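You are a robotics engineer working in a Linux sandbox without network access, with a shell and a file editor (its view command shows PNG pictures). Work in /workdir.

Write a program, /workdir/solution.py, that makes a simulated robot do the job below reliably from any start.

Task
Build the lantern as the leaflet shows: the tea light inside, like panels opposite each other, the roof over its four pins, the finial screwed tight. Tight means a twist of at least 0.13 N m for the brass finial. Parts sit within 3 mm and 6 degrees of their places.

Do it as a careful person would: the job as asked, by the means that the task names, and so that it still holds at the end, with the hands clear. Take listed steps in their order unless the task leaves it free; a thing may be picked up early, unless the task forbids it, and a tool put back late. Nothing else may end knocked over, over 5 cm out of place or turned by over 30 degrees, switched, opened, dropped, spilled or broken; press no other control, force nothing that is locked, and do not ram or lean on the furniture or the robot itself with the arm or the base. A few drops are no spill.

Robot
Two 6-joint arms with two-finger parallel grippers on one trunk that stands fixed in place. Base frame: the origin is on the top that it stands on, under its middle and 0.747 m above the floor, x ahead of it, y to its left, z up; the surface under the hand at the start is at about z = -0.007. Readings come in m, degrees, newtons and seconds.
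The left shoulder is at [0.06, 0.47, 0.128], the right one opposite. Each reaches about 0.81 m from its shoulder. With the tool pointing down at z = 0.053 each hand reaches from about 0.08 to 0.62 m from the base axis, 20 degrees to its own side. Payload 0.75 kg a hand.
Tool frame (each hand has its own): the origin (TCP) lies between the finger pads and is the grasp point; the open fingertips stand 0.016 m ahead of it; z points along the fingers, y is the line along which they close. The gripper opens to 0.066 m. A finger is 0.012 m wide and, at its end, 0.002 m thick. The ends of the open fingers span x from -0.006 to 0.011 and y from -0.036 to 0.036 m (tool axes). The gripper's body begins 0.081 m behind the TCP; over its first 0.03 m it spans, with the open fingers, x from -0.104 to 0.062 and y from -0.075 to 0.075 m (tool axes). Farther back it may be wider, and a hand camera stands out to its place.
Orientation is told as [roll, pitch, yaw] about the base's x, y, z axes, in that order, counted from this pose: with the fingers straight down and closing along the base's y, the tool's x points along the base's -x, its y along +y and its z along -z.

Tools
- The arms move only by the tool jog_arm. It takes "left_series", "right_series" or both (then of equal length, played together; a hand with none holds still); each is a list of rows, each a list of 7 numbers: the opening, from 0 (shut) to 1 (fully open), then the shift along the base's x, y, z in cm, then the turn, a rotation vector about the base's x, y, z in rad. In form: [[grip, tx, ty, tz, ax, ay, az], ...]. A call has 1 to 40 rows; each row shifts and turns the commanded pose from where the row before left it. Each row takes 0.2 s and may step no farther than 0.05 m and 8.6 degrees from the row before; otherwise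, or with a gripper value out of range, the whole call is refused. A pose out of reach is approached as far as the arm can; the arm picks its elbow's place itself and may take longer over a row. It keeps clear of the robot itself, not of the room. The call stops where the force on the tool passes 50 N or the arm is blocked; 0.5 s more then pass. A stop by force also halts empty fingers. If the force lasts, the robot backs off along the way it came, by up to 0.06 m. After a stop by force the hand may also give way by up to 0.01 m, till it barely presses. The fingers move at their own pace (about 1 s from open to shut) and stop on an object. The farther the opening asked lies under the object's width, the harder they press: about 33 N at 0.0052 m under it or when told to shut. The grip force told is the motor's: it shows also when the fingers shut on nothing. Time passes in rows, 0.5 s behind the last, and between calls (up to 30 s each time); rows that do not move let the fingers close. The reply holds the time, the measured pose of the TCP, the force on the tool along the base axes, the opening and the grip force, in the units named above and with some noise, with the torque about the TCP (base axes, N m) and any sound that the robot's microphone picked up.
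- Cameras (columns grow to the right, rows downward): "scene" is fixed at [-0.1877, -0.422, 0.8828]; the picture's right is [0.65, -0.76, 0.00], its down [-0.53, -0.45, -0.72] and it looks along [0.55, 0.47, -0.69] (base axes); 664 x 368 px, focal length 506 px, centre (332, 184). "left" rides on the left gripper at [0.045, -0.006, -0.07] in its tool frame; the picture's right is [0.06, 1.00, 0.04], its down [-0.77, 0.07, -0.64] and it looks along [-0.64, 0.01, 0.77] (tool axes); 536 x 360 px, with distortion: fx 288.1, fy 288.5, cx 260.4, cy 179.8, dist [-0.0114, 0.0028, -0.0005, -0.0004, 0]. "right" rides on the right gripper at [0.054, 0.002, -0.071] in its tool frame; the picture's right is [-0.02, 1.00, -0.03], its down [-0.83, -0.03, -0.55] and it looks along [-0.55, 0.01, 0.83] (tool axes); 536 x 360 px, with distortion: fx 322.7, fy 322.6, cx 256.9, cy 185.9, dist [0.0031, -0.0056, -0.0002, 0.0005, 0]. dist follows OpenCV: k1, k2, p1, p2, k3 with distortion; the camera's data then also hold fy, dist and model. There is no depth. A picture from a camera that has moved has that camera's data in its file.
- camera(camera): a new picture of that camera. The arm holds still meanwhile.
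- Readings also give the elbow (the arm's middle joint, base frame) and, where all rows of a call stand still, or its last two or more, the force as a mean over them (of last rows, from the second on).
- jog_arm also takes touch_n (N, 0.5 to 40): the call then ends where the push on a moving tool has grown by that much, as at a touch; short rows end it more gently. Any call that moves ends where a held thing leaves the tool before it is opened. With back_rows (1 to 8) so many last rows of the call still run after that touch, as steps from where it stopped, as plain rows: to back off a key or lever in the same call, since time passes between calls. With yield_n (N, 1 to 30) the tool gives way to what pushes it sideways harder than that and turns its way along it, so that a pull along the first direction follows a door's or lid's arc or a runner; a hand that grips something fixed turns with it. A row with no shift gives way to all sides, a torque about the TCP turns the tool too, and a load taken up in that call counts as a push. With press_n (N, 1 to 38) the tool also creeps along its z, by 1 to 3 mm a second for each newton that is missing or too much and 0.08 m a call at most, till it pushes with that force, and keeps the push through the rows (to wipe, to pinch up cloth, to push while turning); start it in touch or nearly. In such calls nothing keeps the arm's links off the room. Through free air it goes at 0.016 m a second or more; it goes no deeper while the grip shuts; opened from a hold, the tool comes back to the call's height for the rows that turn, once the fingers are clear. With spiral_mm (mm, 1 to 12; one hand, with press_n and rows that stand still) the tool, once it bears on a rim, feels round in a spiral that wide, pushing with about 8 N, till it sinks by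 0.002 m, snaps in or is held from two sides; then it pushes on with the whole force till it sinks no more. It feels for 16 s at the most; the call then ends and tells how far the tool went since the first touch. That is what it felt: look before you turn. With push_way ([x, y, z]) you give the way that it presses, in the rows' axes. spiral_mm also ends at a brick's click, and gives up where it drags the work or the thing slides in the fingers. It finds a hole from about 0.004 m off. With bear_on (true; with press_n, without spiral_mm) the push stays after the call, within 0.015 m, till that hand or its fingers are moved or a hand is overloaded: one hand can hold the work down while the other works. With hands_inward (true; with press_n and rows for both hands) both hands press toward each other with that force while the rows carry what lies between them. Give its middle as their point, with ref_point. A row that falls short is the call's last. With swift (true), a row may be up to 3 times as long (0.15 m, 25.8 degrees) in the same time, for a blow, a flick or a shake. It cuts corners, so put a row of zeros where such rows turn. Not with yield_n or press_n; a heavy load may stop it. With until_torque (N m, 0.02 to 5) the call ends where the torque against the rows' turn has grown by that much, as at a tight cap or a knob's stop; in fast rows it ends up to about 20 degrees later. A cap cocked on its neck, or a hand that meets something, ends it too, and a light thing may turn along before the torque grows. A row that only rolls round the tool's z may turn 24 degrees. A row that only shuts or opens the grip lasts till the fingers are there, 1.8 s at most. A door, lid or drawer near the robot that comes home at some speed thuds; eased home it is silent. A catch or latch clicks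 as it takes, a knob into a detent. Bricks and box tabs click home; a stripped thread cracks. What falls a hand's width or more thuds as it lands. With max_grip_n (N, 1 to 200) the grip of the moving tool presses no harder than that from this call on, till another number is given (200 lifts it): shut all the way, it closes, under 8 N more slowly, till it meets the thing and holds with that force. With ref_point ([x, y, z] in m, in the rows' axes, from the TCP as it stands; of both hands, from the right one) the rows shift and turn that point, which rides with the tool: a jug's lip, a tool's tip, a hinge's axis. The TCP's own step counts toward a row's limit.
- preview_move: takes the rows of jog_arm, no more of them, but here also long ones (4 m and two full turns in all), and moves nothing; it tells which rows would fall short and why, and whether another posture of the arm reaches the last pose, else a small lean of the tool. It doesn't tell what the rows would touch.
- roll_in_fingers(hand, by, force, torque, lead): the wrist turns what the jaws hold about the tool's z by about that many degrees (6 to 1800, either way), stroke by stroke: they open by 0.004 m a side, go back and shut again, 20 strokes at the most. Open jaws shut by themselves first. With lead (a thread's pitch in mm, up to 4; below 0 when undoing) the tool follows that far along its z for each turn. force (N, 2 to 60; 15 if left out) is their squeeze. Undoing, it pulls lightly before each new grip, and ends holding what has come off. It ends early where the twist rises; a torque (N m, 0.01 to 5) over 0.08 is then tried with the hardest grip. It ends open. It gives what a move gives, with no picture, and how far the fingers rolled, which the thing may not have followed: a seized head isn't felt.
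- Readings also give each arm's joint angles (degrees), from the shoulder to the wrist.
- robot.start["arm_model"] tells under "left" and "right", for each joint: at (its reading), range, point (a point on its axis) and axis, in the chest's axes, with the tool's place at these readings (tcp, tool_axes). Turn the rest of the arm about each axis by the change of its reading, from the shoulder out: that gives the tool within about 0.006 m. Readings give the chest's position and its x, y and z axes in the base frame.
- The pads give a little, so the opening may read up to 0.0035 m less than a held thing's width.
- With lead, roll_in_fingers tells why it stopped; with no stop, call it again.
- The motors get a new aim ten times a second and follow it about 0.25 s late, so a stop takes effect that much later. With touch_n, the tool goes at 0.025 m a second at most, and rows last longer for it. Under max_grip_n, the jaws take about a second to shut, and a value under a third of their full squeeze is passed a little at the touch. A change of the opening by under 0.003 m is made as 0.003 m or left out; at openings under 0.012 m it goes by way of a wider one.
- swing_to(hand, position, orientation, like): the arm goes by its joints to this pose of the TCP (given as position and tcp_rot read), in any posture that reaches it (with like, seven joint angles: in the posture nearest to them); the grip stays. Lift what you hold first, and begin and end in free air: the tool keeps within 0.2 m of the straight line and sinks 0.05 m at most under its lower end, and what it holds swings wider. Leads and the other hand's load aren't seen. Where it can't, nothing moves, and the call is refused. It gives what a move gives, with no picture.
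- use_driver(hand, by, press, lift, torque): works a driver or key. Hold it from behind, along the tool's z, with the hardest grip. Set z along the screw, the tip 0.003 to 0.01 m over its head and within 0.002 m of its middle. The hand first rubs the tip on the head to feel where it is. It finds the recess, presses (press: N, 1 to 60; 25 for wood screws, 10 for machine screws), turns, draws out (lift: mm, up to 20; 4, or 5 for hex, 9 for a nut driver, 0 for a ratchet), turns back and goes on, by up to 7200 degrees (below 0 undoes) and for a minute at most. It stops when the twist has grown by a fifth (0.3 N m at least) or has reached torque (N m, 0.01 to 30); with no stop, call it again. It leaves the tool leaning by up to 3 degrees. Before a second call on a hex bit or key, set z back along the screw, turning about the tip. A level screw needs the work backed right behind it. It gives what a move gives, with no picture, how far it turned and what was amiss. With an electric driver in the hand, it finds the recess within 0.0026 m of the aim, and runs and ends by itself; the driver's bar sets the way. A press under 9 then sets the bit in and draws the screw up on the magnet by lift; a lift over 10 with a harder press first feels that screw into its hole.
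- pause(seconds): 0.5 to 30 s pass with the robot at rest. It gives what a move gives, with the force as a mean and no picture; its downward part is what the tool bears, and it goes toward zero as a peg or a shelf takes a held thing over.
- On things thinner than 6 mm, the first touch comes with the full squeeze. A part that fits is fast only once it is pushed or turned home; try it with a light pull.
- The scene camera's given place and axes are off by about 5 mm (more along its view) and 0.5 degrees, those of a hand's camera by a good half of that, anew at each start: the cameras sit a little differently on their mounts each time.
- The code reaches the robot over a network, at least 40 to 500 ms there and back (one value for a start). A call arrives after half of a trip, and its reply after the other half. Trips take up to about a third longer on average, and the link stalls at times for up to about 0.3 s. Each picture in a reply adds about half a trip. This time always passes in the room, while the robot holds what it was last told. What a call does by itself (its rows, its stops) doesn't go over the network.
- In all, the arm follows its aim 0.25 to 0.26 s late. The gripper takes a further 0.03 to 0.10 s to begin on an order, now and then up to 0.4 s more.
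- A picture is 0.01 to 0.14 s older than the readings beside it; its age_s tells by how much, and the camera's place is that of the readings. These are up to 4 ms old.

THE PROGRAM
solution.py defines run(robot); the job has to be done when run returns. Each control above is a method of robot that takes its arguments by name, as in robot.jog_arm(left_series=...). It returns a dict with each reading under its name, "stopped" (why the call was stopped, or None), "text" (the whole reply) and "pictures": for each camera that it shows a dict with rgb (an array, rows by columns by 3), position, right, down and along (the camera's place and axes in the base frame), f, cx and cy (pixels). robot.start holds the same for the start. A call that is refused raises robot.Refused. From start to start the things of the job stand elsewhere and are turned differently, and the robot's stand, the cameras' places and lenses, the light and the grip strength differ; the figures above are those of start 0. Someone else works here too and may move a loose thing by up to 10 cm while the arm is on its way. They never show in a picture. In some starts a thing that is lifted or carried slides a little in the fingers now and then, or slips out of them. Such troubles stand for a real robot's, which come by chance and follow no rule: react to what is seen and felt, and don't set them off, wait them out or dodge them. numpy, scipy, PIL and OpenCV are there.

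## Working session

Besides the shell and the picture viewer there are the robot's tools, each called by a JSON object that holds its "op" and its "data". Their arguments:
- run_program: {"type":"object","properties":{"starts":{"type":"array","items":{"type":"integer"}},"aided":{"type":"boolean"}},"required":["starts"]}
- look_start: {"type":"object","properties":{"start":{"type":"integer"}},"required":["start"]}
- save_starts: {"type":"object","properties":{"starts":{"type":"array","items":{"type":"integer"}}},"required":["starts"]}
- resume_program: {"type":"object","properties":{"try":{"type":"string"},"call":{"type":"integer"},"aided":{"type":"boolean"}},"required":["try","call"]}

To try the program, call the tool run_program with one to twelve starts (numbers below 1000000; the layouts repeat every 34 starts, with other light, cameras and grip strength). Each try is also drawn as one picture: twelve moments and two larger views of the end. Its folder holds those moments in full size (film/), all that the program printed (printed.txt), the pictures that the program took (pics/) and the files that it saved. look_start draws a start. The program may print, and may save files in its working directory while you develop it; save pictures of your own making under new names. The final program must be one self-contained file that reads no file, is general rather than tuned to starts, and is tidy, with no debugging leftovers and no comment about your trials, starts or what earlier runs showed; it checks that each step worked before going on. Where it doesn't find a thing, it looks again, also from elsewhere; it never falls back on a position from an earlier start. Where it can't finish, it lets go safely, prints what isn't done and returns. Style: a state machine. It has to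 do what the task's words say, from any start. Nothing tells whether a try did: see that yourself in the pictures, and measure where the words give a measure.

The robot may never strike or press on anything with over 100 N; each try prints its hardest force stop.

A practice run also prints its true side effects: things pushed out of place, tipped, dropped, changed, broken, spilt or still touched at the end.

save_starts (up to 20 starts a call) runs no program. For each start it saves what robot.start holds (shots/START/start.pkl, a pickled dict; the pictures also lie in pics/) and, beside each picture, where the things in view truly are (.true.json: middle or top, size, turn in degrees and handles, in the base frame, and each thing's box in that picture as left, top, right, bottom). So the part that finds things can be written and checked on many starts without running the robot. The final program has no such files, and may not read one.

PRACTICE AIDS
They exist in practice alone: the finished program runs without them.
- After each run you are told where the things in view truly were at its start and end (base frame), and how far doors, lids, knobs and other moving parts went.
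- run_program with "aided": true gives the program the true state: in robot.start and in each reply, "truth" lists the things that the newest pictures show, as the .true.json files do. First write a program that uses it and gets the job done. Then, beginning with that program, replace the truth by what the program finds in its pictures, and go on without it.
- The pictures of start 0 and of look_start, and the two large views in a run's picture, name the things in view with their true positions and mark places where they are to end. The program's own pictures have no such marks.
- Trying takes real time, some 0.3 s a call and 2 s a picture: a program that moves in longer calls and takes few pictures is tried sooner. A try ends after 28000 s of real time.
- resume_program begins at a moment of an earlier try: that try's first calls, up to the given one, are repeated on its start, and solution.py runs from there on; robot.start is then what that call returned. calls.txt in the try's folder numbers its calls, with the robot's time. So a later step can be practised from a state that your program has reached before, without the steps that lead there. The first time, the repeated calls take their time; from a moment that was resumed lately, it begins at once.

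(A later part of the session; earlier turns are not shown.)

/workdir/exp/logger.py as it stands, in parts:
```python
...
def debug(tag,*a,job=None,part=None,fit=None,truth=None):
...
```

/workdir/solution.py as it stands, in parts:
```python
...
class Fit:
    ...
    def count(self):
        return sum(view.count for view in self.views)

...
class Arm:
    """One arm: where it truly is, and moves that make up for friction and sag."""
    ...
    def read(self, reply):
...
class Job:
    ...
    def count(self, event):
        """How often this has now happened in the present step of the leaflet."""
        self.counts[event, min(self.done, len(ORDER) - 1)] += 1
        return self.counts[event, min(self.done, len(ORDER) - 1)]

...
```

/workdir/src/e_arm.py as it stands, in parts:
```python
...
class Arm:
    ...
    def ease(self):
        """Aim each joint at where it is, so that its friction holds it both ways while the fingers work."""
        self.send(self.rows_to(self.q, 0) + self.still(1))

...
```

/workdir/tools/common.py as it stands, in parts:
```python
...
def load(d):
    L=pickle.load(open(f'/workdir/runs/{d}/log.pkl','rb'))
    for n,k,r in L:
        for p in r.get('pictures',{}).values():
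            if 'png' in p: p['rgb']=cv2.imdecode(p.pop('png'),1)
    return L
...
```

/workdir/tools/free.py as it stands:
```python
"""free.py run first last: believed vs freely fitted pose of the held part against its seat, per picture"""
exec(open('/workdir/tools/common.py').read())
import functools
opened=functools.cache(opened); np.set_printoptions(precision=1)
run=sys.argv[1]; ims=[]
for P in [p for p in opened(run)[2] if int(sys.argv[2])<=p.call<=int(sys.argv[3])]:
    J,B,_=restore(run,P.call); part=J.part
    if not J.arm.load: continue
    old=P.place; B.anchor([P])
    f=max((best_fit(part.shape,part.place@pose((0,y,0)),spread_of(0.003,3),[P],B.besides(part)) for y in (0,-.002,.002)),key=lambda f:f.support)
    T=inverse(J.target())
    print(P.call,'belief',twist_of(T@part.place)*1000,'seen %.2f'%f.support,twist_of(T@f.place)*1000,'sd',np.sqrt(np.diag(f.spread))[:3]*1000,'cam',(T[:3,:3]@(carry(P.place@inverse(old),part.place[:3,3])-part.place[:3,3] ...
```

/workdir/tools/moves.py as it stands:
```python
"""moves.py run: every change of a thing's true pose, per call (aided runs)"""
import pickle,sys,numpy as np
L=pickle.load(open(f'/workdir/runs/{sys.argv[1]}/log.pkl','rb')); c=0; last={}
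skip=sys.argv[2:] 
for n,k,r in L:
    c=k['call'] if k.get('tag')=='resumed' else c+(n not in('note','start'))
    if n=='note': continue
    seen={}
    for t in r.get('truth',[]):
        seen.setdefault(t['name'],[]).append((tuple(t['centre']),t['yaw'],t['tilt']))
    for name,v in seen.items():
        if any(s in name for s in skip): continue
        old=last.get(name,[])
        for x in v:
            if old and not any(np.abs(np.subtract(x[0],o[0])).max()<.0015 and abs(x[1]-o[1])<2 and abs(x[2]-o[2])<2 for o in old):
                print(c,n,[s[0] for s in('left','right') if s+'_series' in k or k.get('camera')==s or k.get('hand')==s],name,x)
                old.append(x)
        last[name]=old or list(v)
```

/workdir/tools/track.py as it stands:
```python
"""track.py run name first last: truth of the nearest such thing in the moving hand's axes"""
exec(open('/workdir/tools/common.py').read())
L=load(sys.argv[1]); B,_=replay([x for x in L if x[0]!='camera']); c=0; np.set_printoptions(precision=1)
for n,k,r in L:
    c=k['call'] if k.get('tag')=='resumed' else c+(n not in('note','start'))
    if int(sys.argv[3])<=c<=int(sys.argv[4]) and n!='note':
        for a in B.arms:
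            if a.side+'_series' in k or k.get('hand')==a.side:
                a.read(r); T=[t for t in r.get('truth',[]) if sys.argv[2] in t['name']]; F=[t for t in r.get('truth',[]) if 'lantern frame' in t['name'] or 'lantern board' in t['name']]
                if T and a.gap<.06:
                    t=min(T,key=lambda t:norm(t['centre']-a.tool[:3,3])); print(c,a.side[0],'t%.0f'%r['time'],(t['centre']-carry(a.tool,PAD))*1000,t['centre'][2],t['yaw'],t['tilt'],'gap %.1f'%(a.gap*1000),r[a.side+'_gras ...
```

```bash
cd /workdir && python3 tools/moves.py 033_start18 2>/dev/null | grep 'frame\|board' | head -5; python3 tools/free.py 033_start26 292 355 | cut -c1-170
```

```text
175 jog_arm ['r'] lantern frame ((0.32, 0.001, 0.067), -84.0, 0)
570 jog_arm ['r'] lantern frame ((0.321, 0.003, 0.067), -84.0, 0)
570 jog_arm ['r'] lantern board ((0.32, 0.002, 0.006), -84.0, 0)
604 jog_arm ['r'] lantern frame ((0.322, 0.005, 0.067), -84.0, 0)
604 jog_arm ['r'] lantern board ((0.322, 0.004, 0.006), -84.0, 0)
296 belief [  2.2   1.9  99.6   6.1 -13.1   9.3] seen 0.88 [ 2.8  1.7 98.8 13.2 -9.3 -4.7] sd [0.4 0.6 0.6] cam [ 0.3 -0.  -0.2]
299 belief [ -0.5  -1.4 113.9  -5.3   4.2  -2.6] seen 0.88 [ -0.1  -1.5 113.5  -1.3   8.2 -16.3] sd [0.3 0.5 0.5] cam [ 0.2  0.  -0.2]
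305 belief [  1.5   2.   99.6  16.5 -18.   11.6] seen 0.87 [ 0.8  1.4 99.2 20.4  1.7 -7.9] sd [0.4 0.6 0.6] cam [ 0.2  0.  -0.2]
310 belief [ -1.6   0.  114.   -0.3  20.1   0.6] seen 0.87 [ -1.7  -0.3 113.8   5.9  21.9 -13.1] sd [0.3 0.5 0.5] cam [ 0.1  0.  -0.2]
313 belief [ -2.    0.3 114.   -0.6  20.2  -2. ] seen 0.76 [ -0.8  -0.8 114.7   1.4  17.2  18.1] sd [0.8 0.7 0.3] cam [-0.   0.1  0.2]
315 belief [ -1.5   0.3 114.   -0.8  20.3  -4.3] seen 0.82 [ -2.2   0.4 113.8   0.1  21.9  -7.2] sd [0.6 0.5 0.7] cam [ 0.1  0.  -0. ]
317 belief [ -1.6   0.2 114.2  -0.6  20.5   1. ] seen 0.86 [ -1.6  -0.3 114.    9.8  18.8 -25.2] sd [0.2 0.4 0.3] cam [ 0. -0.  0.]
320 belief [ -0.4  -0.2 114.6  -1.8  -2.5   1.2] seen 0.84 [ -0.4  -0.6 114.6   2.9  -5.  -22.8] sd [0.2 0.4 0.3] cam [ 0.  0. -0.]
327 belief [ 0.9  1.4 99.6 15.9 -2.6 16.7] seen 0.86 [  0.6   1.1  99.6  17.9  -0.5 -10. ] sd [0.2 0.4 0.3] cam [ 0. -0.  0.]
330 belief [ -1.2   0.8 116.7   4.5   1.1   5.8] seen 0.84 [ -1.6   0.6 116.7  12.7   3.8 -20.2] sd [0.2 0.4 0.3] cam [-0.  0.  0.]
336 belief [  3.    1.1  99.3   1.1 -19.6  17.2] seen 0.87 [  1.7   0.9  99.3   9.5  -6.9 -10.8] sd [0.2 0.4 0.3] cam [ 0.1 -0.  -0. ]
343 belief [  1.1   0.6 146.3   5.7  -6.4   2.4] seen 0.86 [  0.    1.6 146.6  35.7   5.2  -0.3] sd [0.3 0.5 0.7] cam [ 0.  -0.1 -0. ]
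345 belief [  1.4   0.8 146.4   5.7  -6.3  -0.1] seen 0.91 [ -1.3   0.7 146.    6.5  11.3 -12.6] sd [0.5 0.5 0.4] cam [ 0.1 -0.1 -0. ]
347 belief [ -0.2   1.6 147.6  12.3   6.7  -4. ] seen 0.87 [  0.1   0.6 146.7   6.5   5.1 -29.7] sd [0.3 0.5 0.3] cam [-0.   0.1 -0.4]
349 belief [ -1.7  -0.7 116.2   3.9   5.6  -3.2] seen 0.83 [ -1.   -1.4 114.8  13.6   4.9 -15.6] sd [0.2 0.4 0.3] cam [-0.   0.1 -0.3]
353 belief [ 0.  -0.9 97.5  5.2  1.2  6.4] seen 0.84 [ 0.9 -1.2 96.1  5.4  0.2 -6.8] sd [0.3 0.4 0.4] cam [ 0.1  0.1 -0.4]
355 belief [-0.6 -0.1 91.7  6.   3.4  3.4] seen 0.84 [ 0.1 -1.1 90.4  8.5  4.8 -8.7] sd [0.3 0.4 0.4] cam [ 0.1  0.  -0.4]
```

```bash
cd /workdir
cat tools/build.py; cat > tools/final.py <<'EOF'
import glob,re,ast
text="\n\n".join(open(f).read() for f in sorted(glob.glob('/workdir/src/*.py')))
text="".join(l for l in text.splitlines(True) if not l.lstrip().startswith('debug('))
assert 'debug' not in text
ast.parse(text)
open('/workdir/solution.py','w').write(text); open('/workdir/final.py','w').write(text)
print(text.count('\n'),'lines')
EOF
python3 -c "
import glob; print(sorted(glob.glob('/workdir/src/*.py')))"; python3 tools/build.py src/*.py exp/logger.py
```

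```text
import sys,glob
files=sys.argv[1:]
open('/workdir/solution.py','w').write('\n\n'.join(open(f).read().strip('\n')+'\n' for f in files))
['/workdir/src/a_base.py', '/workdir/src/b_vision.py', '/workdir/src/c_parts.py', '/workdir/src/d_fingers.py', '/workdir/src/e_arm.py', '/workdir/src/f2_search.py', '/workdir/src/f_world.py', '/workdir/src/g_sight.py', '/workdir/src/h_plan.py', '/workdir/src/i_job.py']
```

{"op": "run_program", "data": {"starts": [130,132,134,135,139,142,144,147,149,155,161,165], "aided": true}}

```text
start 130: the program ran to its end; ended at 1286 s after 642 calls; force stops 0; side effects: none; picture: runs/035_start130/film.png
truly, at the start (base frame, m): battery tea light middle [0.275, -0.045, 0.024], turned -166.0 degrees; fir panel middle [0.423, 0.38, 0.054], turned 102.0 degrees; fir panel middle [0.386, 0.266, 0.054], turned 80.0 degrees; star panel middle [0.259, 0.384, 0.054], turned 93.0 degrees; star panel middle [0.281, 0.262, 0.054], turned 90.0 degrees; lantern roof middle [0.436, -0.216, 0.027], turned -67.0 degrees; brass finial middle [0.15, -0.016, 0.011], turned 135.0 degrees; lantern frame middle [0.334, 0.097, 0.066], turned -90.0 degrees; lantern board middle [0.334, 0.097, 0.008], turned -90.0 degrees; lantern leaflet middle [0.598, 0.147, 0.131], turned -90.0 degrees; beeswax candle middle [0.368, -0.362, 0.053], turned -128.0 degrees; brass candle cup middle [0.208, -0.388, 0.023], turned -108.0 degrees
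truly, at the end (base frame, m): fir panel middle [0.289, 0.098, 0.069], turned 90.0 degrees; star panel middle [0.333, 0.052, 0.069], turned 0.0 degrees; lantern roof middle [0.334, 0.097, 0.137], turned 89.0 degrees; brass finial middle [0.334, 0.097, 0.166], turned -160.0 degrees; beeswax candle middle [0.368, -0.362, 0.053], turned -128.0 degrees; beeswax candle middle [0.388, -0.417, 0.053], turned -82.0 degrees; beeswax candle middle [0.369, -0.49, 0.053], turned -63.0 degrees; brass candle cup middle [0.288, -0.469, 0.023], turned -64.0 degrees; brass candle cup middle [0.208, -0.388, 0.023], turned -108.0 degrees; brass candle cup middle [0.311, -0.549, 0.023], turned -35.0 degrees; brass candle cup middle [0.22, -0.564, 0.023], turned -64.0 degrees; beeswax candle middle [0.464, -0.49, 0.053], turned -49.0 degrees; advent ring middle [0.339, -0.698, 0.021], turned -90.0 degrees; advent board middle [0.339, -0.699, 0.012], turned -90.0 degrees; lantern frame middle [0.334, 0.097, 0.066], turned -90.0 degrees; lantern board middle [0.334, 0.097, 0.008], turned -90.0 degrees
The lantern is built.

start 132: the program ran to its end; ended at 1754 s after 843 calls; force stops 0; side effects: none; picture: runs/035_start132/film.png
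truly, at the start (base frame, m): battery tea light middle [0.292, -0.297, 0.025], turned 155.0 degrees; fir panel middle [0.401, 0.335, 0.056], turned 92.0 degrees; fir panel middle [0.406, 0.201, 0.056], turned 92.0 degrees; star panel middle [0.272, 0.331, 0.056], turned 92.0 degrees; star panel middle [0.276, 0.196, 0.056], turned 92.0 degrees; lantern roof middle [0.382, -0.256, 0.028], turned -76.0 degrees; brass finial middle [0.246, -0.12, 0.02], turned 46.0 degrees; lantern frame middle [0.337, 0.024, 0.069], turned -88.0 degrees; lantern board middle [0.337, 0.024, 0.008], turned -88.0 degrees; lantern leaflet middle [0.602, 0.033, 0.13], turned -88.0 degrees; beeswax candle middle [0.433, -0.444, 0.049], turned -99.0 degrees; beeswax candle middle [0.435, -0.497, 0.049], turned -91.0 degrees; brass candle cup middle [0.334, -0.504, 0.021], turned -88.0 degrees; brass candle cup middle [0.266, -0.506, 0.021], turned -88.0 degrees
truly, at the end (base frame, m): fir panel middle [0.29, 0.021, 0.071], turned 92.0 degrees; fir panel middle [0.386, 0.024, 0.071], turned 92.0 degrees; star panel middle [0.34, -0.025, 0.071], turned 2.0 degrees; lantern roof middle [0.338, 0.022, 0.143], turned -178.0 degrees; brass finial middle [0.338, 0.022, 0.174], turned 111.0 degrees; brass candle cup middle [0.266, -0.506, 0.021], turned -88.0 degrees; brass candle cup middle [0.334, -0.504, 0.021], turned -88.0 degrees; beeswax candle middle [0.433, -0.444, 0.049], turned -99.0 degrees; beeswax candle middle [0.435, -0.497, 0.049], turned -91.0 degrees; brass candle cup middle [0.268, -0.592, 0.021], turned -88.0 degrees; beeswax candle middle [0.437, -0.55, 0.049], turned -85.0 degrees; brass candle cup middle [0.34, -0.59, 0.021], turned -88.0 degrees; beeswax candle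 middle [0.44, -0.602, 0.049], turned -84.0 degrees
The lantern is built.

start 134: the program ran to its end; ended at 1762 s after 727 calls; force stops 0; side effects: none; picture: runs/035_start134/film.png
truly, at the start (base frame, m): battery tea light middle [0.248, -0.179, 0.022], turned 64.0 degrees; fir panel middle [0.378, 0.273, 0.051], turned 100.0 degrees; fir panel middle [0.365, 0.16, 0.051], turned 92.0 degrees; star panel middle [0.222, 0.283, 0.051], turned 85.0 degrees; star panel middle [0.244, 0.155, 0.051], turned 92.0 degrees; lantern roof middle [0.341, -0.278, 0.025], turned -179.0 degrees; brass finial middle [0.202, -0.048, 0.018], turned 27.0 degrees; lantern frame middle [0.302, -0.006, 0.064], turned -88.0 degrees; lantern board middle [0.302, -0.006, 0.007], turned -88.0 degrees; lantern leaflet middle [0.553, 0.064, 0.129], turned -89.0 degrees; beeswax candle middle [0.405, -0.459, 0.051], turned -96.0 degrees; brass candle cup middle [0.262, -0.464, 0.022], turned -139.0 degrees; brass candle cup middle [0.335, -0.494, 0.022], turned -68.0 degrees; beeswax candle middle [0.407, -0.513, 0.051], turned -94.0 degrees
truly, at the end (base frame, m): fir panel middle [0.255, -0.009, 0.066], turned 92.0 degrees; star panel middle [0.302, -0.052, 0.066], turned 2.0 degrees; lantern roof middle [0.3, -0.007, 0.133], turned -88.0 degrees; brass finial middle [0.3, -0.007, 0.162], turned -104.0 degrees; brass candle cup middle [0.262, -0.464, 0.022], turned -139.0 degrees; beeswax candle middle [0.405, -0.459, 0.051], turned -96.0 degrees; brass candle cup middle [0.335, -0.494, 0.022], turned -68.0 degrees; beeswax candle middle [0.407, -0.513, 0.051], turned -94.0 degrees; beeswax candle middle [0.409, -0.567, 0.051], turned -101.0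 degrees; beeswax candle middle [0.361, -0.613, 0.051], turned -127.0 degrees; brass candle cup middle [0.219, -0.609, 0.022], turned -124.0 degrees; brass candle cup middle [0.305, -0.629, 0.022], turned -82.0 degrees
inspect: the tea light is not where it was
inspect: the finial is not where it was
The lantern is built.

start 135: the program ran to its end; ended at 1227 s after 621 calls; force stops 0; side effects: none; picture: runs/035_start135/film.png
truly, at the start (base frame, m): battery tea light middle [0.322, -0.174, 0.021], turned 98.0 degrees; fir panel middle [0.277, 0.41, 0.051], turned -83.0 degrees; fir panel middle [0.437, 0.287, 0.051], turned 95.0 degrees; star panel middle [0.292, 0.279, 0.051], turned 97.0 degrees; star panel middle [0.403, 0.424, 0.051], turned -83.0 degrees; lantern roof middle [0.461, -0.176, 0.024], turned 76.0 degrees; brass finial middle [0.272, -0.036, 0.016], turned -117.0 degrees; lantern frame middle [0.365, 0.116, 0.064], turned -83.0 degrees; lantern board middle [0.365, 0.116, 0.004], turned -83.0 degrees; lantern leaflet middle [0.624, 0.141, 0.127], turned -83.0 degrees
truly, at the end (base frame, m): fir panel middle [0.318, 0.11, 0.067], turned -84.0 degrees; star panel middle [0.36, 0.162, 0.067], turned 6.0 degrees; lantern roof middle [0.365, 0.115, 0.137], turned -175.0 degrees; brass finial middle [0.365, 0.115, 0.167], turned 141.0 degrees; brass candle cup middle [0.318, -0.467, 0.019], turned -58.0 degrees; brass candle cup middle [0.378, -0.439, 0.019], turned -102.0 degrees; brass candle cup middle [0.357, -0.531, 0.019], turned -52.0 degrees; beeswax candle middle [0.459, -0.42, 0.045], turned -100.0 degrees; brass candle cup middle [0.436, -0.511, 0.019], turned -32.0 degrees; beeswax candle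 middle [0.501, -0.34, 0.045], turned -92.0 degrees; beeswax candle middle [0.521, -0.493, 0.045], turned -84.0 degrees; beeswax candle middle [0.535, -0.368, 0.045], turned -112.0 degrees; lantern frame middle [0.365, 0.116, 0.064], turned -84.0 degrees; advent ring middle [0.462, -0.673, 0.017], turned -82.0 degrees; lantern board middle [0.365, 0.116, 0.004], turned -83.0 degrees; advent board middle [0.464, -0.675, 0.007], turned -83.0 degrees
The lantern is built.

start 139: the program ran to its end; ended at 1311 s after 704 calls; force stops 0; side effects: none; picture: runs/035_start139/film.png
truly, at the start (base frame, m): battery tea light middle [0.265, -0.081, 0.017], turned 128.0 degrees; fir panel middle [0.298, 0.327, 0.047], turned 98.0 degrees; fir panel middle [0.406, 0.338, 0.047], turned 92.0 degrees; star panel middle [0.399, 0.203, 0.047], turned 91.0 degrees; star panel middle [0.286, 0.203, 0.047], turned 92.0 degrees; lantern roof middle [0.383, -0.205, 0.02], turned -12.0 degrees; brass finial middle [0.272, -0.233, 0.012], turned 128.0 degrees; lantern frame middle [0.346, 0.036, 0.06], turned -88.0 degrees; lantern board middle [0.346, 0.036, 0.0], turned -88.0 degrees; lantern leaflet middle [0.613, 0.057, 0.123], turned -90.0 degrees; beeswax candle middle [0.477, -0.435, 0.045], turned -101.0 degrees; brass candle cup middle [0.325, -0.464, 0.015], turned -66.0 degrees
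truly, at the end (base frame, m): fir panel middle [0.299, 0.035, 0.062], turned 92.0 degrees; star panel middle [0.348, -0.01, 0.062], turned -178.0 degrees; lantern roof middle [0.346, 0.037, 0.132], turned -178.0 degrees; brass finial middle [0.346, 0.037, 0.161], turned -52.0 degrees; brass candle cup middle [0.325, -0.464, 0.015], turned -66.0 degrees; beeswax candle middle [0.409, -0.497, 0.045], turned -95.0 degrees; beeswax candle middle [0.477, -0.435, 0.045], turned -101.0 degrees; brass candle cup middle [0.385, -0.547, 0.015], turned -51.0 degrees; beeswax candle middle [0.479, -0.489, 0.045], turned -105.0 degrees; beeswax candle middle [0.48, -0.618, 0.045], turned -87.0 degrees; advent ring middle [0.38, -0.765, 0.014], turned -86.0 degrees; advent board middle [0.381, -0.761, 0.004], turned -88.0 degrees
sink: the tea light sticks
The lantern is built.

start 142: the program ran to its end; ended at 1445 s after 826 calls; force stops 0; side effects: none; picture: runs/035_start142/film.png
truly, at the start (base frame, m): battery tea light middle [0.288, -0.18, 0.024], turned 56.0 degrees; fir panel middle [0.408, 0.308, 0.055], turned 91.0 degrees; fir panel middle [0.278, 0.306, 0.055], turned -89.0 degrees; star panel middle [0.383, 0.162, 0.055], turned -88.0 degrees; star panel middle [0.28, 0.172, 0.055], turned 91.0 degrees; lantern roof middle [0.447, -0.333, 0.027], turned 145.0 degrees; brass finial middle [0.255, -0.272, 0.019], turned 140.0 degrees; lantern frame middle [0.338, -0.002, 0.068], turned -89.0 degrees; lantern board middle [0.338, -0.002, 0.007], turned -89.0 degrees; lantern leaflet middle [0.607, 0.017, 0.129], turned -91.0 degrees
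truly, at the end (base frame, m): fir panel middle [0.29, -0.003, 0.071], turned 90.0 degrees; star panel middle [0.339, -0.05, 0.071], turned 0.0 degrees; star panel middle [0.337, 0.045, 0.071], turned 0.0 degrees; lantern roof middle [0.338, -0.002, 0.143], turned -90.0 degrees; brass finial middle [0.338, -0.002, 0.173], turned 158.0 degrees; beeswax candle middle [0.386, -0.491, 0.049], turned -86.0 degrees; brass candle cup middle [0.327, -0.473, 0.021], turned -122.0 degrees; beeswax candle middle [0.435, -0.463, 0.049], turned -99.0 degrees; brass candle cup middle [0.267, -0.567, 0.021], turned -49.0 degrees; brass candle cup middle [0.339, -0.566, 0.021], turned -43.0 degrees; beeswax candle middle [0.48, -0.538, 0.049], turned -73.0 degrees; brass candle cup middle [0.281, -0.646, 0.021], turned -60.0 degrees; beeswax candle middle [0.439, -0.62, 0.049], turned -88.0 degrees
The lantern is built.

start 144: the simulator could not run this start; take another

start 147: the program ran to its end; ended at 1343 s after 722 calls; force stops 0; side effects: none; picture: runs/035_start147/film.png
truly, at the start (base frame, m): battery tea light middle [0.362, -0.125, 0.019], turned -4.0 degrees; fir panel middle [0.397, 0.361, 0.048], turned 86.0 degrees; fir panel middle [0.397, 0.247, 0.048], turned 100.0 degrees; star panel middle [0.313, 0.366, 0.048], turned 93.0 degrees; star panel middle [0.279, 0.243, 0.048], turned 102.0 degrees; lantern roof middle [0.481, -0.204, 0.022], turned 44.0 degrees; brass finial middle [0.193, -0.062, 0.006], turned 47.0 degrees; lantern frame middle [0.357, 0.081, 0.06], turned -89.0 degrees; lantern board middle [0.357, 0.081, 0.003], turned -89.0 degrees; lantern leaflet middle [0.616, 0.12, 0.126], turned -86.0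 degrees; beeswax candle middle [0.34, -0.396, 0.011], turned -79.0 degrees
truly, at the end (base frame, m): fir panel middle [0.313, 0.08, 0.062], turned 91.0 degrees; star panel middle [0.358, 0.036, 0.062], turned 1.0 degrees; lantern roof middle [0.357, 0.081, 0.129], turned -180.0 degrees; brass finial middle [0.357, 0.081, 0.157], turned 90.0 degrees; brass candle cup middle [0.303, -0.46, 0.019], turned -70.0 degrees; beeswax candle middle [0.34, -0.396, 0.011], turned -79.0 degrees; brass candle cup middle [0.335, -0.528, 0.022], turned -89.0 degrees; beeswax candle middle [0.378, -0.451, 0.011], turned -78.0 degrees; beeswax candle middle [0.396, -0.516, 0.011], turned -79.0 degrees; beeswax candle middle [0.402, -0.553, 0.02], turned -83.0 degrees; advent ring middle [0.368, -0.719, 0.017], turned -86.0 degrees; advent board middle [0.373, -0.717, 0.005], turned -88.0 degrees; lantern frame middle [0.357, 0.081, 0.06], turned -89.0 degrees; lantern board middle [0.357, 0.081, 0.003], turned -89.0 degrees
pick: the tea light is not where it was
The lantern is built.

start 149: the program ran to its end; ended at 1568 s after 754 calls; force stops 0; side effects: lantern light broken; picture: runs/035_start149/film.png
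truly, at the start (base frame, m): battery tea light middle [0.289, -0.131, 0.017], turned -125.0 degrees; fir panel middle [0.301, 0.353, 0.046], turned 88.0 degrees; fir panel middle [0.275, 0.225, 0.046], turned 76.0 degrees; star panel middle [0.405, 0.366, 0.046], turned 89.0 degrees; star panel middle [0.434, 0.224, 0.046], turned 83.0 degrees; lantern roof middle [0.421, -0.196, 0.02], turned 135.0 degrees; brass finial middle [0.181, -0.025, 0.004], turned 142.0 degrees; lantern frame middle [0.344, 0.063, 0.059], turned -92.0 degrees; lantern board middle [0.344, 0.063, 0.001], turned -92.0 degrees; lantern leaflet middle [0.608, 0.055, 0.124], turned -92.0 degrees; beeswax candle middle [0.385, -0.392, 0.043], turned -90.0 degrees
truly, at the end (base frame, m): battery tea light middle [0.346, 0.061, 0.032], turned 121.0 degrees; fir panel middle [0.301, 0.063, 0.061], turned 88.0 degrees; fir panel middle [0.39, 0.059, 0.061], turned -92.0 degrees; star panel middle [0.347, 0.105, 0.061], turned 178.0 degrees; star panel middle [0.343, 0.016, 0.061], turned 178.0 degrees; lantern roof middle [0.345, 0.061, 0.128], turned -93.0 degrees; brass finial middle [0.345, 0.061, 0.157], turned 52.0 degrees; beeswax candle middle [0.385, -0.392, 0.043], turned -90.0 degrees; brass candle cup middle [0.249, -0.417, 0.015], turned -137.0 degrees; brass candle cup middle [0.313, -0.433, 0.015], turned -91.0 degrees; beeswax candle middle [0.383, -0.519, 0.043], turned -115.0 degrees; brass candle cup middle [0.315, -0.524, 0.015], turned -61.0 degrees; beeswax candle middle [0.356, -0.586, 0.043], turned -124.0 degrees; beeswax candle middle [0.454, -0.488, 0.043], turned -83.0 degrees; brass candle cup middle [0.21, -0.572, 0.015], turned -101.0 degrees; advent ring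 middle [0.326, -0.732, 0.014], turned -90.0 degrees
sink: the tea light sticks
inspect: the tea light is not where it was
inspect: the finial is not where it was
The lantern is built.

start 155: the program ran to its end; ended at 1275 s after 624 calls; force stops 0; side effects: none; picture: runs/035_start155/film.png
truly, at the start (base frame, m): battery tea light middle [0.264, -0.145, 0.023], turned -19.0 degrees; fir panel middle [0.385, 0.249, 0.053], turned 106.0 degrees; fir panel middle [0.389, 0.144, 0.053], turned 85.0 degrees; star panel middle [0.298, 0.27, 0.053], turned 97.0 degrees; star panel middle [0.297, 0.132, 0.053], turned 88.0 degrees; lantern roof middle [0.34, -0.322, 0.026], turned -93.0 degrees; brass finial middle [0.264, -0.197, 0.018], turned 18.0 degrees; lantern frame middle [0.335, -0.031, 0.066], turned -90.0 degrees; lantern board middle [0.335, -0.031, 0.007], turned -90.0 degrees; lantern leaflet middle [0.596, -0.037, 0.129], turned -91.0 degrees; beeswax candle middle [0.315, -0.499, 0.014], turned -109.0 degrees; beeswax candle middle [0.332, -0.573, 0.014], turned -67.0 degrees; brass candle cup middle [0.269, -0.569, 0.02], turned -72.0 degrees; brass candle cup middle [0.218, -0.557, 0.02], turned -88.0 degrees
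truly, at the end (base frame, m): fir panel middle [0.289, -0.03, 0.068], turned -91.0 degrees; star panel middle [0.335, 0.015, 0.068], turned -1.0 degrees; star panel middle [0.334, -0.077, 0.068], turned -1.0 degrees; lantern roof middle [0.335, -0.031, 0.137], turned -1.0 degrees; brass finial middle [0.335, -0.031, 0.167], turned 122.0 degrees; beeswax candle middle [0.315, -0.499, 0.014], turned -109.0 degrees; brass candle cup middle [0.218, -0.557, 0.02], turned -88.0 degrees; brass candle cup middle [0.269, -0.569, 0.02], turned -72.0 degrees; beeswax candle middle [0.332, -0.573, 0.014], turned -67.0 degrees; beeswax candle middle [0.358, -0.62, 0.022], turned -56.0 degrees; brass candle cup middle [0.304, -0.638, 0.022], turned -91.0 degrees; beeswax candle middle [0.368, -0.671, 0.024], turned -49.0 degrees; brass candle cup middle [0.238, -0.69, 0.02], turned -108.0 degrees
The lantern is built.

start 161: the program ran to its end; ended at 1312 s after 774 calls; force stops 0; side effects: none; picture: runs/035_start161/film.png
truly, at the start (base frame, m): battery tea light middle [0.327, -0.158, 0.018], turned -176.0 degrees; fir panel middle [0.441, 0.267, 0.048], turned 100.0 degrees; fir panel middle [0.409, 0.149, 0.048], turned 96.0 degrees; star panel middle [0.291, 0.264, 0.048], turned 95.0 degrees; star panel middle [0.302, 0.132, 0.048], turned 95.0 degrees; lantern roof middle [0.478, -0.316, 0.021], turned -171.0 degrees; brass finial middle [0.323, -0.384, 0.013], turned -14.0 degrees; lantern frame middle [0.371, -0.035, 0.061], turned -85.0 degrees; lantern board middle [0.371, -0.035, 0.001], turned -85.0 degrees; lantern leaflet middle [0.637, -0.014, 0.123], turned -86.0 degrees; brass candle cup middle [0.392, -0.508, 0.015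], turned -132.0 degrees
truly, at the end (base frame, m): fir panel middle [0.324, -0.038, 0.064], turned 94.0 degrees; star panel middle [0.368, 0.012, 0.064], turned -176.0 degrees; lantern roof middle [0.372, -0.035, 0.135], turned -86.0 degrees; brass finial middle [0.372, -0.035, 0.165], turned 172.0 degrees; brass candle cup middle [0.392, -0.508, 0.015], turned -132.0 degrees; beeswax candle middle [0.189, -0.558, 0.0], turned 94.0 degrees; brass candle cup middle [0.425, -0.541, 0.015], turned -70.0 degrees; beeswax candle middle [0.396, -0.566, 0.009], turned -100.0 degrees; brass candle cup middle [0.34, -0.639, 0.014], turned -92.0 degrees; beeswax candle middle [0.439, -0.608, 0.009], turned -95.0 degrees; brass candle cup middle [0.435, -0.654, 0.015], turned -4.0 degrees; beeswax candle middle [0.453, -0.677, 0.009], turned -58.0 degrees
sink: the tea light sticks
The lantern is built.

start 165: the program ran to its end; ended at 1267 s after 640 calls; force stops 0; side effects: none; picture: runs/035_start165/film.png
truly, at the start (base frame, m): battery tea light middle [0.186, -0.207, 0.019], turned -79.0 degrees; fir panel middle [0.35, 0.267, 0.048], turned 91.0 degrees; fir panel middle [0.343, 0.131, 0.048], turned 92.0 degrees; star panel middle [0.227, 0.264, 0.048], turned 90.0 degrees; star panel middle [0.219, 0.127, 0.048], turned 92.0 degrees; lantern roof middle [0.32, -0.349, 0.022], turned -117.0 degrees; brass finial middle [0.169, -0.052, 0.014], turned -14.0 degrees; lantern frame middle [0.276, -0.038, 0.061], turned -88.0 degrees; lantern board middle [0.276, -0.038, 0.002], turned -88.0 degrees; lantern leaflet middle [0.53, -0.02, 0.125], turned -88.0 degrees; beeswax candle middle [0.377, -0.507, 0.043], turned -99.0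 degrees
truly, at the end (base frame, m): battery tea light middle [0.278, -0.037, 0.034], turned -19.0 degrees; fir panel middle [0.232, -0.038, 0.064], turned 91.0 degrees; star panel middle [0.277, 0.008, 0.064], turned 1.0 degrees; star panel middle [0.279, -0.083, 0.064], turned 1.0 degrees; lantern roof middle [0.277, -0.038, 0.132], turned -89.0 degrees; brass finial middle [0.277, -0.038, 0.162], turned -165.0 degrees; beeswax candle middle [0.377, -0.507, 0.043], turned -99.0 degrees; beeswax candle middle [0.378, -0.558, 0.043], turned -97.0 degrees; brass candle cup middle [0.269, -0.567, 0.018], turned -87.0 degrees; brass candle cup middle [0.2, -0.571, 0.018], turned -87.0 degrees; beeswax candle middle [0.345, -0.644, 0.043], turned -71.0 degrees; brass candle cup middle [0.274, -0.65, 0.018], turned -87.0 degrees; beeswax candle middle [0.383, -0.66, 0.043], turned -67.0 degrees; brass candle cup middle [0.18, -0.676, 0.018], turned -59.0 degrees
The lantern is built.
```

```bash
cd /workdir
python3 tools/judge.py 035 | cut -c1-140; python3 tools/brief.py 035; grep -v '^anchor' runs/035_start149/debug.txt | grep -B14 -A34 -m1 TROUBLE | cut -c1-100
```

```text
035_start130 frame moved 0 tilt 0 | lig 1/0/0 fir 0/0/0 fir 1/0/0 sta 1/0/0 sta 1/0/0 roo 0/1/0 fin 0/1/0
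035_start132 frame moved 2 tilt 0 | lig 0/1/0 fir 0/-1/0 fir 1/-1/0 sta 1/-1/0 sta 0/-1/0 roo 0/0/0 fin 0/1/0
035_start134 frame moved 3 tilt 0 | lig 1/-0/0 fir 0/-0/0 fir 1/-0/0 sta 1/-0/0 sta 1/-0/0 roo 1/-0/0 fin 1/0/0
035_start135 frame moved 0 tilt 0 | lig 1/0/0 fir 1/0/0 fir 1/0/0 sta 1/0/0 sta 1/0/0 roo 1/1/0 fin 1/1/0
035_start139 frame moved 1 tilt 0 | lig 1/-0/0 fir 1/-1/0 fir 1/-1/0 sta 1/-1/0 sta 0/-1/0 roo 0/1/0 fin 0/0/0
035_start142 frame moved 0 tilt 0 | lig 0/1/0 fir 0/0/0 fir 1/0/0 sta 1/0/0 sta 1/0/0 roo 0/1/0 fin 0/1/0
035_start147 frame moved 0 tilt 0 | lig 1/1/0 fir 1/-0/0 fir 0/-0/0 sta 1/-0/0 sta 0/-0/0 roo 0/0/0 fin 0/0/0
035_start149 frame moved 2 tilt 0 | lig 1/-0/0 fir 0/-0/0 fir 1/-0/0 sta 0/-0/0 sta 1/-0/0 roo 0/-0/0 fin 0/0/0
035_start155 frame moved 0 tilt 0 | lig 1/-0/0 fir 2/-1/0 fir 0/-1/0 sta 0/-1/0 sta 1/-1/0 roo 0/-0/0 fin 0/1/0
035_start161 frame moved 1 tilt 0 | lig 1/0/0 fir 1/0/0 fir 1/0/0 sta 0/0/0 sta 1/0/0 roo 0/1/0 fin 8/60/21 fin 0/1/0
035_start165 frame moved 2 tilt 0 | lig 1/1/0 fir 1/0/0 fir 1/0/0 sta 1/0/0 sta 0/0/0 roo 1/0/0 fin 1/1/0
130(L28) c641 t1280 pecks  grips 11 -3..1 | slid:roof@359(1,16,0d) S0
132(L30) c842 t1749 pecks sta1  grips 25 -3..5 | slid:roof@391(-0,8,0d) S8
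134(L32) c726 t1757 pecks sta1  grips 10 -2..3 | !inspect@93:tea light is not where it was !inspect@435:finial is not where it was put_down:finial@496 S0
135(L33) c620 t1221 pecks  grips 9 -1..2 | put_down:tea light@109 S0
139(L3) c703 t1308 pecks sta1  grips 11 -2..1 | !sink@128:tea light sticks S0
142(L6) c825 t1440 pecks  grips 24 -3..3 | slid:star@269(1,5,5d) regrip:star@276 S12
147(L11) c721 t1336 pecks tea1 fin2  grips 9 -2..1 | !pick@100:tea light is not where it was put_down:tea light@157 S0
149(L13) c753 t1562 pecks  grips 9 -2..2 | !sink@128:tea light sticks slid:tea light@135(-5,0,-18d) regrip:tea light@135 inspect:tea light@168 inspect:tea light@206 !inspect@206:tea light is not where it was !inspect@475:finial is not where it was S0
155(L19) c623 t1268 pecks  grips 9 -2..4 | S0
161(L25) c773 t1307 pecks tea1 roo1  grips 19 -6..3 | !sink@134:tea light sticks slid:star@292(2,7,5d) slid:finial@451(5,5,-9d) S8
165(L29) c639 t1262 pecks  grips 9 -2..1 | put_down:finial@401 S0
gripped 31.60 [-1.3 -0.0 -1.2]
state carry tea light call 112 t 218
state measure tea light call 113 t 224
hold 0.81 202 [0.1 -0.3 0.7 -6.4 -19.6 0.2]
state line_up tea light call 120 t 242
squared [-1.4 1.2 11.0 3.5 4.1 -0.2]
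hold 0.89 55 [0.5 -0.0 0.4 0.0 5.4 0.0]
state enter tea light call 122 t 245
above [1.6 0.4 11.4 5.5 7.2 -0.2]
hold 0.73 37 [-2.9 0.0 -0.6 0.1 341.8 2.2]
moved 8.13 0.46
pecked 4.66 [-2.7 0.5 -0.1 10.2 357.1 2.8] [6.2 10.4 6.2]
state sink tea light call 128 t 252
sunk False 0.00 [1.6 -1.8 12.5 -4.1 -13.1 -7.0] [2.1 2.6 14.1]
TROUBLE sink the tea light sticks
state regroup tea light call 132 t 257
state carry tea light call 135 t 260
slid [-4.6 0.2 0.1] [0.4 -18.5 -0.1] inf 0.00
state regrip tea light call 135 t 260
state lift tea light call 141 t 273
gripped 30.00 [0.8 2.5 -0.5]
state carry tea light call 143 t 276
state measure tea light call 144 t 282
hold 0.79 182 [-0.8 -0.9 0.2 2.0 -9.5 0.6]
state line_up tea light call 151 t 301
squared [-0.4 1.1 12.5 -1.9 0.7 4.1]
hold 0.93 58 [-0.5 -0.0 0.3 0.2 12.5 -0.0]
state enter tea light call 153 t 304
above [-0.7 0.7 6.3 7.0 17.1 3.8]
hold 0.79 61 [-0.3 0.0 0.3 0.0 7.7 -0.0]
pecked 4.34 [-0.3 0.2 -0.1 4.9 14.4 3.0] [6.5 12.0 6.3]
state sink tea light call 159 t 310
sunk True 0.00 [-0.4 -1.0 0.3 7.7 8.1 0.1] [5.5 10.8 1.5]
state check tea light call 163 t 316
check 0.68 216 [0.0 1.1 1.1 65.7 0.7 -0.3]
state inspect tea light call 168 t 333
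inspect 0.68 326 [0.2 -0.7 -0.1 -30.9 -12.9 60.1]
state pick tea light call 175 t 350
last look 0.66 106 [0.0 -0.0 -0.2 -1.3 0.1 -0.3]
at grasp [0.4 -0.3 -0.1]
state lift tea light call 182 t 366
gripped 31.60 [0.4 -0.4 0.1]
state carry tea light call 184 t 369
state measure tea light call 185 t 377
hold 0.87 208 [-0.7 0.3 -0.5 -7.9 -3.9 0.5]
state line_up tea light call 192 t 400
squared [0.2 0.4 12.8 3.1 -0.6 -4.6]
hold 0.93 80 [-0.8 0.1 -0.5 -0.4 -19.9 -0.2]
state enter tea light call 194 t 403
```

```bash
cd /workdir && cat > tools/sounds.py <<'EOF'
import sys,pickle,re
for run in sys.argv[1:]:
    L=pickle.load(open(f'/workdir/runs/{run}/log.pkl','rb')); c=0; keys=set(L[0][2])
    for n,k,r in L:
        c+=n not in('note','start')
        for key in r:
            if key not in keys and r[key] and 'mean' not in key: print(run,c,key,str(r[key])[:100])
EOF
python3 tools/sounds.py 035_start149 | awk '{k=$3; if (n[k]++<6) print}' | head -20; python3 tools/track.py 035_start149 'tea light' 108 260 | cut -c1-110
```

```text
035_start149 1 right joints allow a turn about the tool's z of [180.0, -170.0]
035_start149 2 left joints allow a turn about the tool's z of [170.0, -170.0]
035_start149 4 left joints allow a turn about the tool's z of [130.0, -210.0]
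035_start149 6 left joints allow a turn about the tool's z of [110.0, -230.0]
035_start149 8 left joints allow a turn about the tool's z of [180.0, -170.0]
035_start149 10 left joints allow a turn about the tool's z of [170.0, -170.0]
035_start149 12 left joints allow a turn about the tool's z of [170.0, -170.0]
035_start149 35 right joints allow a turn about the tool's z of [160.0, -180.0]
035_start149 37 right joints allow a turn about the tool's z of [110.0, -230.0]
035_start149 39 right joints allow a turn about the tool's z of [130.0, -210.0]
035_start149 41 right joints allow a turn about the tool's z of [140.0, -200.0]
035_start149 43 right joints allow a turn about the tool's z of [210.0, -130.0]
109 r t213 [-3.   2.4  1.5] 0.017 -125.0 0 gap 49.9 0.1 [([0.344, 0.063, 0.059], 0)]
110 r t214 [-1.4  3.8  6.4] 0.017 -125.0 0 gap 49.9 0.0 [([0.344, 0.063, 0.059], 0)]
111 r t216 [-2.5  3.4  7.2] 0.017 -125.0 0 gap 31.6 33.3 [([0.344, 0.063, 0.059], 0)]
112 r t218 [-2.2  3.2  7.3] 0.054 -125.0 0 gap 31.6 32.8 [([0.344, 0.063, 0.059], 0)]
113 r t224 [-4.7  4.4  7.1] 0.063 -144.0 1 gap 31.6 32.9 [([0.344, 0.063, 0.059], 0)]
121 r t245 [-4.4  4.4  7.8] 0.043 -144.0 1 gap 31.6 32.9 [([0.344, 0.063, 0.059], 0)]
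123 r t246 [-4.4  4.5  7.4] 0.041 -144.0 1 gap 31.6 33.3 [([0.344, 0.063, 0.059], 0)]
124 r t248 [-4.4  4.6  8. ] 0.042 -144.0 1 gap 31.6 32.6 [([0.344, 0.063, 0.059], 0)]
125 r t249 [-4.   4.5  7.5] 0.034 -144.0 2 gap 31.6 33.0 [([0.343, 0.063, 0.059], 0)]
126 r t250 [-4.4  4.1  8.4] 0.044 -144.0 1 gap 31.6 32.5 [([0.343, 0.062, 0.059], 0)]
127 r t252 [-4.2  4.7  8.4] 0.033 -144.0 2 gap 31.6 32.6 [([0.343, 0.063, 0.059], 0)]
129 r t254 [-3.9  1.7  7. ] 0.044 -146.0 18 gap 30.8 32.6 [([0.345, 0.055, 0.069], 12)]
130 r t255 [-4.   2.5  7.7] 0.045 -146.0 19 gap 30.4 32.9 [([0.345, 0.055, 0.069], 12)]
131 r t256 [-4.1  2.   7.6] 0.045 -146.0 19 gap 30.4 32.5 [([0.345, 0.056, 0.069], 13)]
132 r t257 [-4.4  1.7  7.4] 0.045 -146.0 19 gap 30.4 32.7 [([0.345, 0.056, 0.069], 13)]
134 r t259 [-4.3  2.4  7.3] 0.045 -146.0 19 gap 30.0 32.2 [([0.345, 0.056, 0.069], 13)]
135 r t260 [-4.4  1.4  7. ] 0.045 -146.0 20 gap 30.0 32.8 [([0.345, 0.056, 0.069], 13)]
136 r t264 [-2.3  3.3  7.5] 0.053 -125.0 2 gap 30.0 33.3 [([0.342, 0.061, 0.059], 0)]
137 r t266 [-2.4  3.1  7.8] 0.034 -125.0 0 gap 30.0 32.6 [([0.342, 0.061, 0.059], 0)]
138 r t267 [-2.6  3.5  6.9] 0.022 -125.0 0 gap 30.0 32.9 [([0.342, 0.061, 0.059], 0)]
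139 r t270 [-2.   3.2  7.3] 0.017 -125.0 0 gap 30.0 33.3 [([0.342, 0.061, 0.059], 0)]
140 r t271 [-1.8  5.2  9.5] 0.017 -125.0 0 gap 44.1 0.0 [([0.342, 0.061, 0.059], 0)]
141 r t273 [-2.8  2.8  7. ] 0.017 -125.0 0 gap 44.1 0.1 [([0.342, 0.061, 0.059], 0)]
142 r t274 [-1.6  2.8  6.4] 0.017 -125.0 0 gap 30.0 32.8 [([0.342, 0.061, 0.059], 0)]
143 r t276 [-2.1  3.   7.4] 0.053 -125.0 0 gap 30.0 32.9 [([0.342, 0.061, 0.059], 0)]
144 r t282 [-4.   3.4  7.2] 0.06 -144.0 0 gap 30.0 33.2 [([0.342, 0.061, 0.059], 0)]
152 r t304 [-3.7  3.3  7.8] 0.045 -144.0 0 gap 30.0 33.2 [([0.342, 0.061, 0.059], 0)]
154 r t305 [-3.9  3.5  7.9] 0.039 -144.0 1 gap 30.0 32.7 [([0.342, 0.061, 0.059], 0)]
155 r t306 [-4.1  3.5  7.9] 0.043 -144.0 1 gap 30.0 33.2 [([0.342, 0.061, 0.059], 0)]
156 r t308 [-3.7  3.7  7.9] 0.039 -144.0 1 gap 30.0 32.7 [([0.342, 0.061, 0.059], 0)]
157 r t309 [-4.4  3.5  7.9] 0.039 -144.0 1 gap 30.0 32.6 [([0.342, 0.061, 0.059], 0)]
158 r t310 [-3.9  4.1  7.4] 0.032 -144.0 1 gap 30.0 32.8 [([0.342, 0.061, 0.059], 0)]
160 r t312 [-3.9  4.   7.2] 0.034 -144.0 1 gap 30.0 33.2 [([0.342, 0.061, 0.059], 0)]
161 r t313 [-4.2  3.3  7. ] 0.032 -144.0 1 gap 30.0 33.2 [([0.342, 0.061, 0.059], 0)]
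162 r t314 [3.7 0.7 7. ] 0.032 -144.0 0 gap 49.9 0.1 [([0.346, 0.061, 0.059], 0)]
163 r t316 [  2.9  -0.6 -32.5] 0.032 -144.0 0 gap 50.3 0.0 [([0.346, 0.061, 0.059], 0)]
164 r t323 [  78.5  486.1 -223.9] 0.032 -144.0 0 gap 50.3 0.2 [([0.346, 0.061, 0.059], 0)]
176 l t353 [-29.6 -15.6 -95.9] 0.032 -144.0 0 gap 49.9 0.1 [([0.346, 0.061, 0.059], 0)]
177 l t359 [ -1.3   5.2 -38. ] 0.032 -144.0 0 gap 49.9 0.1 [([0.346, 0.061, 0.059], 0)]
178 l t361 [ -4.    4.6 -30.5] 0.032 -144.0 0 gap 49.9 0.0 [([0.346, 0.061, 0.059], 0)]
180 l t363 [-4.7  3.4  2.2] 0.032 -144.0 0 gap 49.9 0.1 [([0.346, 0.061, 0.059], 0)]
181 l t364 [-2.6  3.3  6.3] 0.032 -144.0 0 gap 49.9 0.0 [([0.346, 0.061, 0.059], 0)]
182 l t366 [-3.6  4.8  6.2] 0.032 -144.0 0 gap 49.9 0.0 [([0.346, 0.061, 0.059], 0)]
183 l t367 [-3.6  4.9  6.1] 0.032 -144.0 0 gap 31.6 32.4 [([0.346, 0.061, 0.059], 0)]
184 l t369 [-2.5  4.7  6. ] 0.065 -145.0 1 gap 31.2 32.9 [([0.346, 0.061, 0.059], 0)]
185 l t377 [-4.3  3.   5.8] 0.076 123.0 3 gap 31.2 32.6 [([0.346, 0.061, 0.059], 0)]
193 l t403 [-3.6  3.1  5.8] 0.044 122.0 2 gap 31.2 33.0 [([0.346, 0.061, 0.059], 0)]
195 l t405 [-3.6  3.9  5.9] 0.04 122.0 2 gap 31.2 32.6 [([0.346, 0.061, 0.059], 0)]
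196 l t406 [-3.7  3.5  6.4] 0.04 122.0 2 gap 31.2 33.3 [([0.346, 0.061, 0.059], 0)]
197 l t407 [-3.9  3.2  5.8] 0.033 122.0 2 gap 31.2 33.0 [([0.346, 0.061, 0.059], 0)]
199 l t409 [-3.7  3.2  6.3] 0.033 122.0 2 gap 31.2 33.5 [([0.346, 0.061, 0.059], 0)]
200 l t410 [-4.6  2.6  5.4] 0.032 122.0 0 gap 50.3 0.2 [([0.346, 0.061, 0.059], 0)]
201 l t412 [ -5.    2.8 -28.5] 0.032 122.0 0 gap 50.3 0.0 [([0.346, 0.061, 0.059], 0)]
202 l t417 [  70.1 -349.  -229.2] 0.032 122.0 0 gap 50.3 0.1 [([0.346, 0.061, 0.059], 0)]
230 l t500 [ 120.3 -188.4  -95. ] 0.032 122.0 0 gap 24.2 0.1 [([0.346, 0.061, 0.059], 0)]
231 l t503 [  61.2 -172.1  -81.1] 0.032 122.0 0 gap 24.2 0.2 [([0.346, 0.061, 0.059], 0)]
232 l t505 [  59.6 -170.   -72.9] 0.032 122.0 0 gap 24.2 0.1 [([0.346, 0.061, 0.059], 0)]
234 l t508 [  59.3 -169.8  -42.1] 0.032 122.0 0 gap 24.2 0.1 [([0.346, 0.061, 0.059], 0)]
235 l t509 [  59.7 -169.9  -36.9] 0.032 122.0 0 gap 24.2 0.1 [([0.346, 0.061, 0.059], 0)]
236 l t510 [  59.3 -169.6  -36.7] 0.032 122.0 0 gap 2.3 33.3 [([0.346, 0.061, 0.059], 0)]
237 l t512 [  59.8 -169.8  -72.9] 0.032 122.0 0 gap 2.3 33.1 [([0.346, 0.061, 0.059], 0)]
238 l t521 [  -5.6  -32.2 -291.3] 0.032 122.0 0 gap 2.3 33.1 [([0.346, 0.061, 0.059], 0)]
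239 l t524 [ -47.1   18.7 -189.3] 0.032 122.0 0 gap 2.3 33.6 [([0.346, 0.061, 0.059], 0)]
247 l t548 [ -48.5   21.1 -160. ] 0.032 122.0 0 gap 2.3 33.1 [([0.346, 0.061, 0.059], 0)]
249 l t550 [ -47.9   20.4 -145.9] 0.032 122.0 0 gap 2.3 32.9 [([0.346, 0.061, 0.059], 0)]
250 l t551 [ -48.4   21.  -147.9] 0.032 122.0 0 gap 2.3 33.2 [([0.346, 0.061, 0.059], 0)]
251 l t552 [ -48.4   21.1 -150.4] 0.032 122.0 0 gap 2.3 32.6 [([0.346, 0.061, 0.059], 0)]
252 l t553 [ -47.2   19.9 -148.3] 0.032 122.0 0 gap 2.3 33.1 [([0.346, 0.061, 0.059], 0)]
253 l t554 [ -47.4   19.6 -142.1] 0.032 122.0 0 gap 2.3 32.6 [([0.345, 0.061, 0.059], 0)]
255 l t556 [ -47.2   19.9 -138. ] 0.032 122.0 0 gap 2.3 32.3 [([0.345, 0.061, 0.059], 0)]
257 l t558 [ -47.6   21.3 -134. ] 0.032 122.0 0 gap 2.3 32.9 [([0.346, 0.061, 0.059], 0)]
258 l t559 [ -47.6   20.9 -131.6] 0.032 122.0 0 gap 2.3 33.7 [([0.346, 0.061, 0.059], 0)]
260 l t561 [ -48.    20.8 -119.3] 0.032 122.0 0 gap 2.3 33.2 [([0.346, 0.061, 0.059], 0)]
```

```bash
cd /workdir && sed -i "s/and 'mean' not in key/and 'mean' not in key and 'allow' not in key/" tools/sounds.py && python3 tools/sounds.py $(ls runs | grep '^03[35]') | awk '{k=$3$4; if (n[k]++<12) print}' | head -30; python3 - <<'EOF'
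import pickle
L=pickle.load(open('/workdir/runs/035_start149/log.pkl','rb')); c=0
for n,k,r in L:
    c+=n not in('note','start')
    if c in(129,): print(r['text'][:420])
    if c in (127,135,142,183,260): print(c,[t for t in r['truth'] if 'tea' in t['name']][0].keys())
EOF
for s in 139 161; do grep -v '^anchor' runs/035_start$s/debug.txt | grep -B7 -m1 TROUBLE | cut -c1-100; done
```

```text
033_start14 214 left hand out of reach, approached as far as the arm can row 17 (row 17: the arm would meet the robot's body; short by 0.003 m and 3.0 degrees)
033_start27 219 left hand out of reach, approached as far as the arm can row 32 (row 32: the arm would meet the robot's body; short by 0.005 m and 7.0 degrees)
033_start46 330 left hand out of reach, approached as far as the arm can row 16 (row 16: the arm would meet the robot's body; short by 0.005 m and 8.0 degrees)
035_start147 372 left hand out of reach, approached as far as the arm can row 35 (row 35: the arm would meet the robot's body; short by 0.026 m and 2.0 degrees)
127 dict_keys(['name', 'centre', 'size', 'yaw', 'tilt', 'foot_top_z'])
time: 254.1
left_position: [0.2039, 0.0743, 0.1516]
left_tcp_rot: [11.2, -30.2, -10.1]
left_wrist_force: [0.4, -1.9, 4.4]
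left_wrist_torque: [0.2, 0.09, 0.1]
left_finger_gap: 0.0659
left_grasp_force: 0.1
left_joint angles: [84.5, 14.0, 0.0, 92.2, -32.4, 79.4, 85.1]
left_elbow: [0.073, 0.34, 0.405]
right_position: [0.3445, 0.0618, 0.0507]
right_tcp_rot: [3.5, -27.0, 81.1]
right_wrist_force: [5.1, 6.8, 8.2]
right_wrist
135 dict_keys(['name', 'centre', 'size', 'yaw', 'tilt', 'foot_top_z'])
hold 0.93 81 [0.4 -0.0 -0.5 0.1 -15.5 0.2]
state enter tea light call 122 t 235
above [-0.6 0.2 7.4 -6.0 -9.1 8.0]
hold 0.78 80 [-0.8 0.1 -1.0 -0.0 -14.1 0.1]
pecked 4.53 [0.5 -0.4 1.3 -11.2 -18.9 5.0] [8.5 11.2 6.1]
state sink tea light call 128 t 240
sunk False 0.00 [3.6 -1.8 5.0 -0.7 -6.6 2.8] [3.5 6.7 5.9]
TROUBLE sink the tea light sticks
hold 0.97 73 [0.5 0.0 0.7 0.1 5.3 -0.1]
state enter tea light call 128 t 211
above [-1.0 0.6 6.9 -2.4 -1.4 -2.2]
hold 0.93 74 [0.2 -0.1 0.4 0.1 -0.4 0.0]
pecked 2.99 [0.3 0.5 1.4 -12.7 -10.6 -3.8] [7.2 7.5 0.2]
state sink tea light call 134 t 216
sunk False 0.00 [0.0 -0.4 3.0 -1.7 -7.2 -0.2] [3.4 4.2 3.1]
TROUBLE sink the tea light sticksTraceback (most recent call last):
  File "<stdin>", line 6, in <module>
KeyError: 'truth'
```

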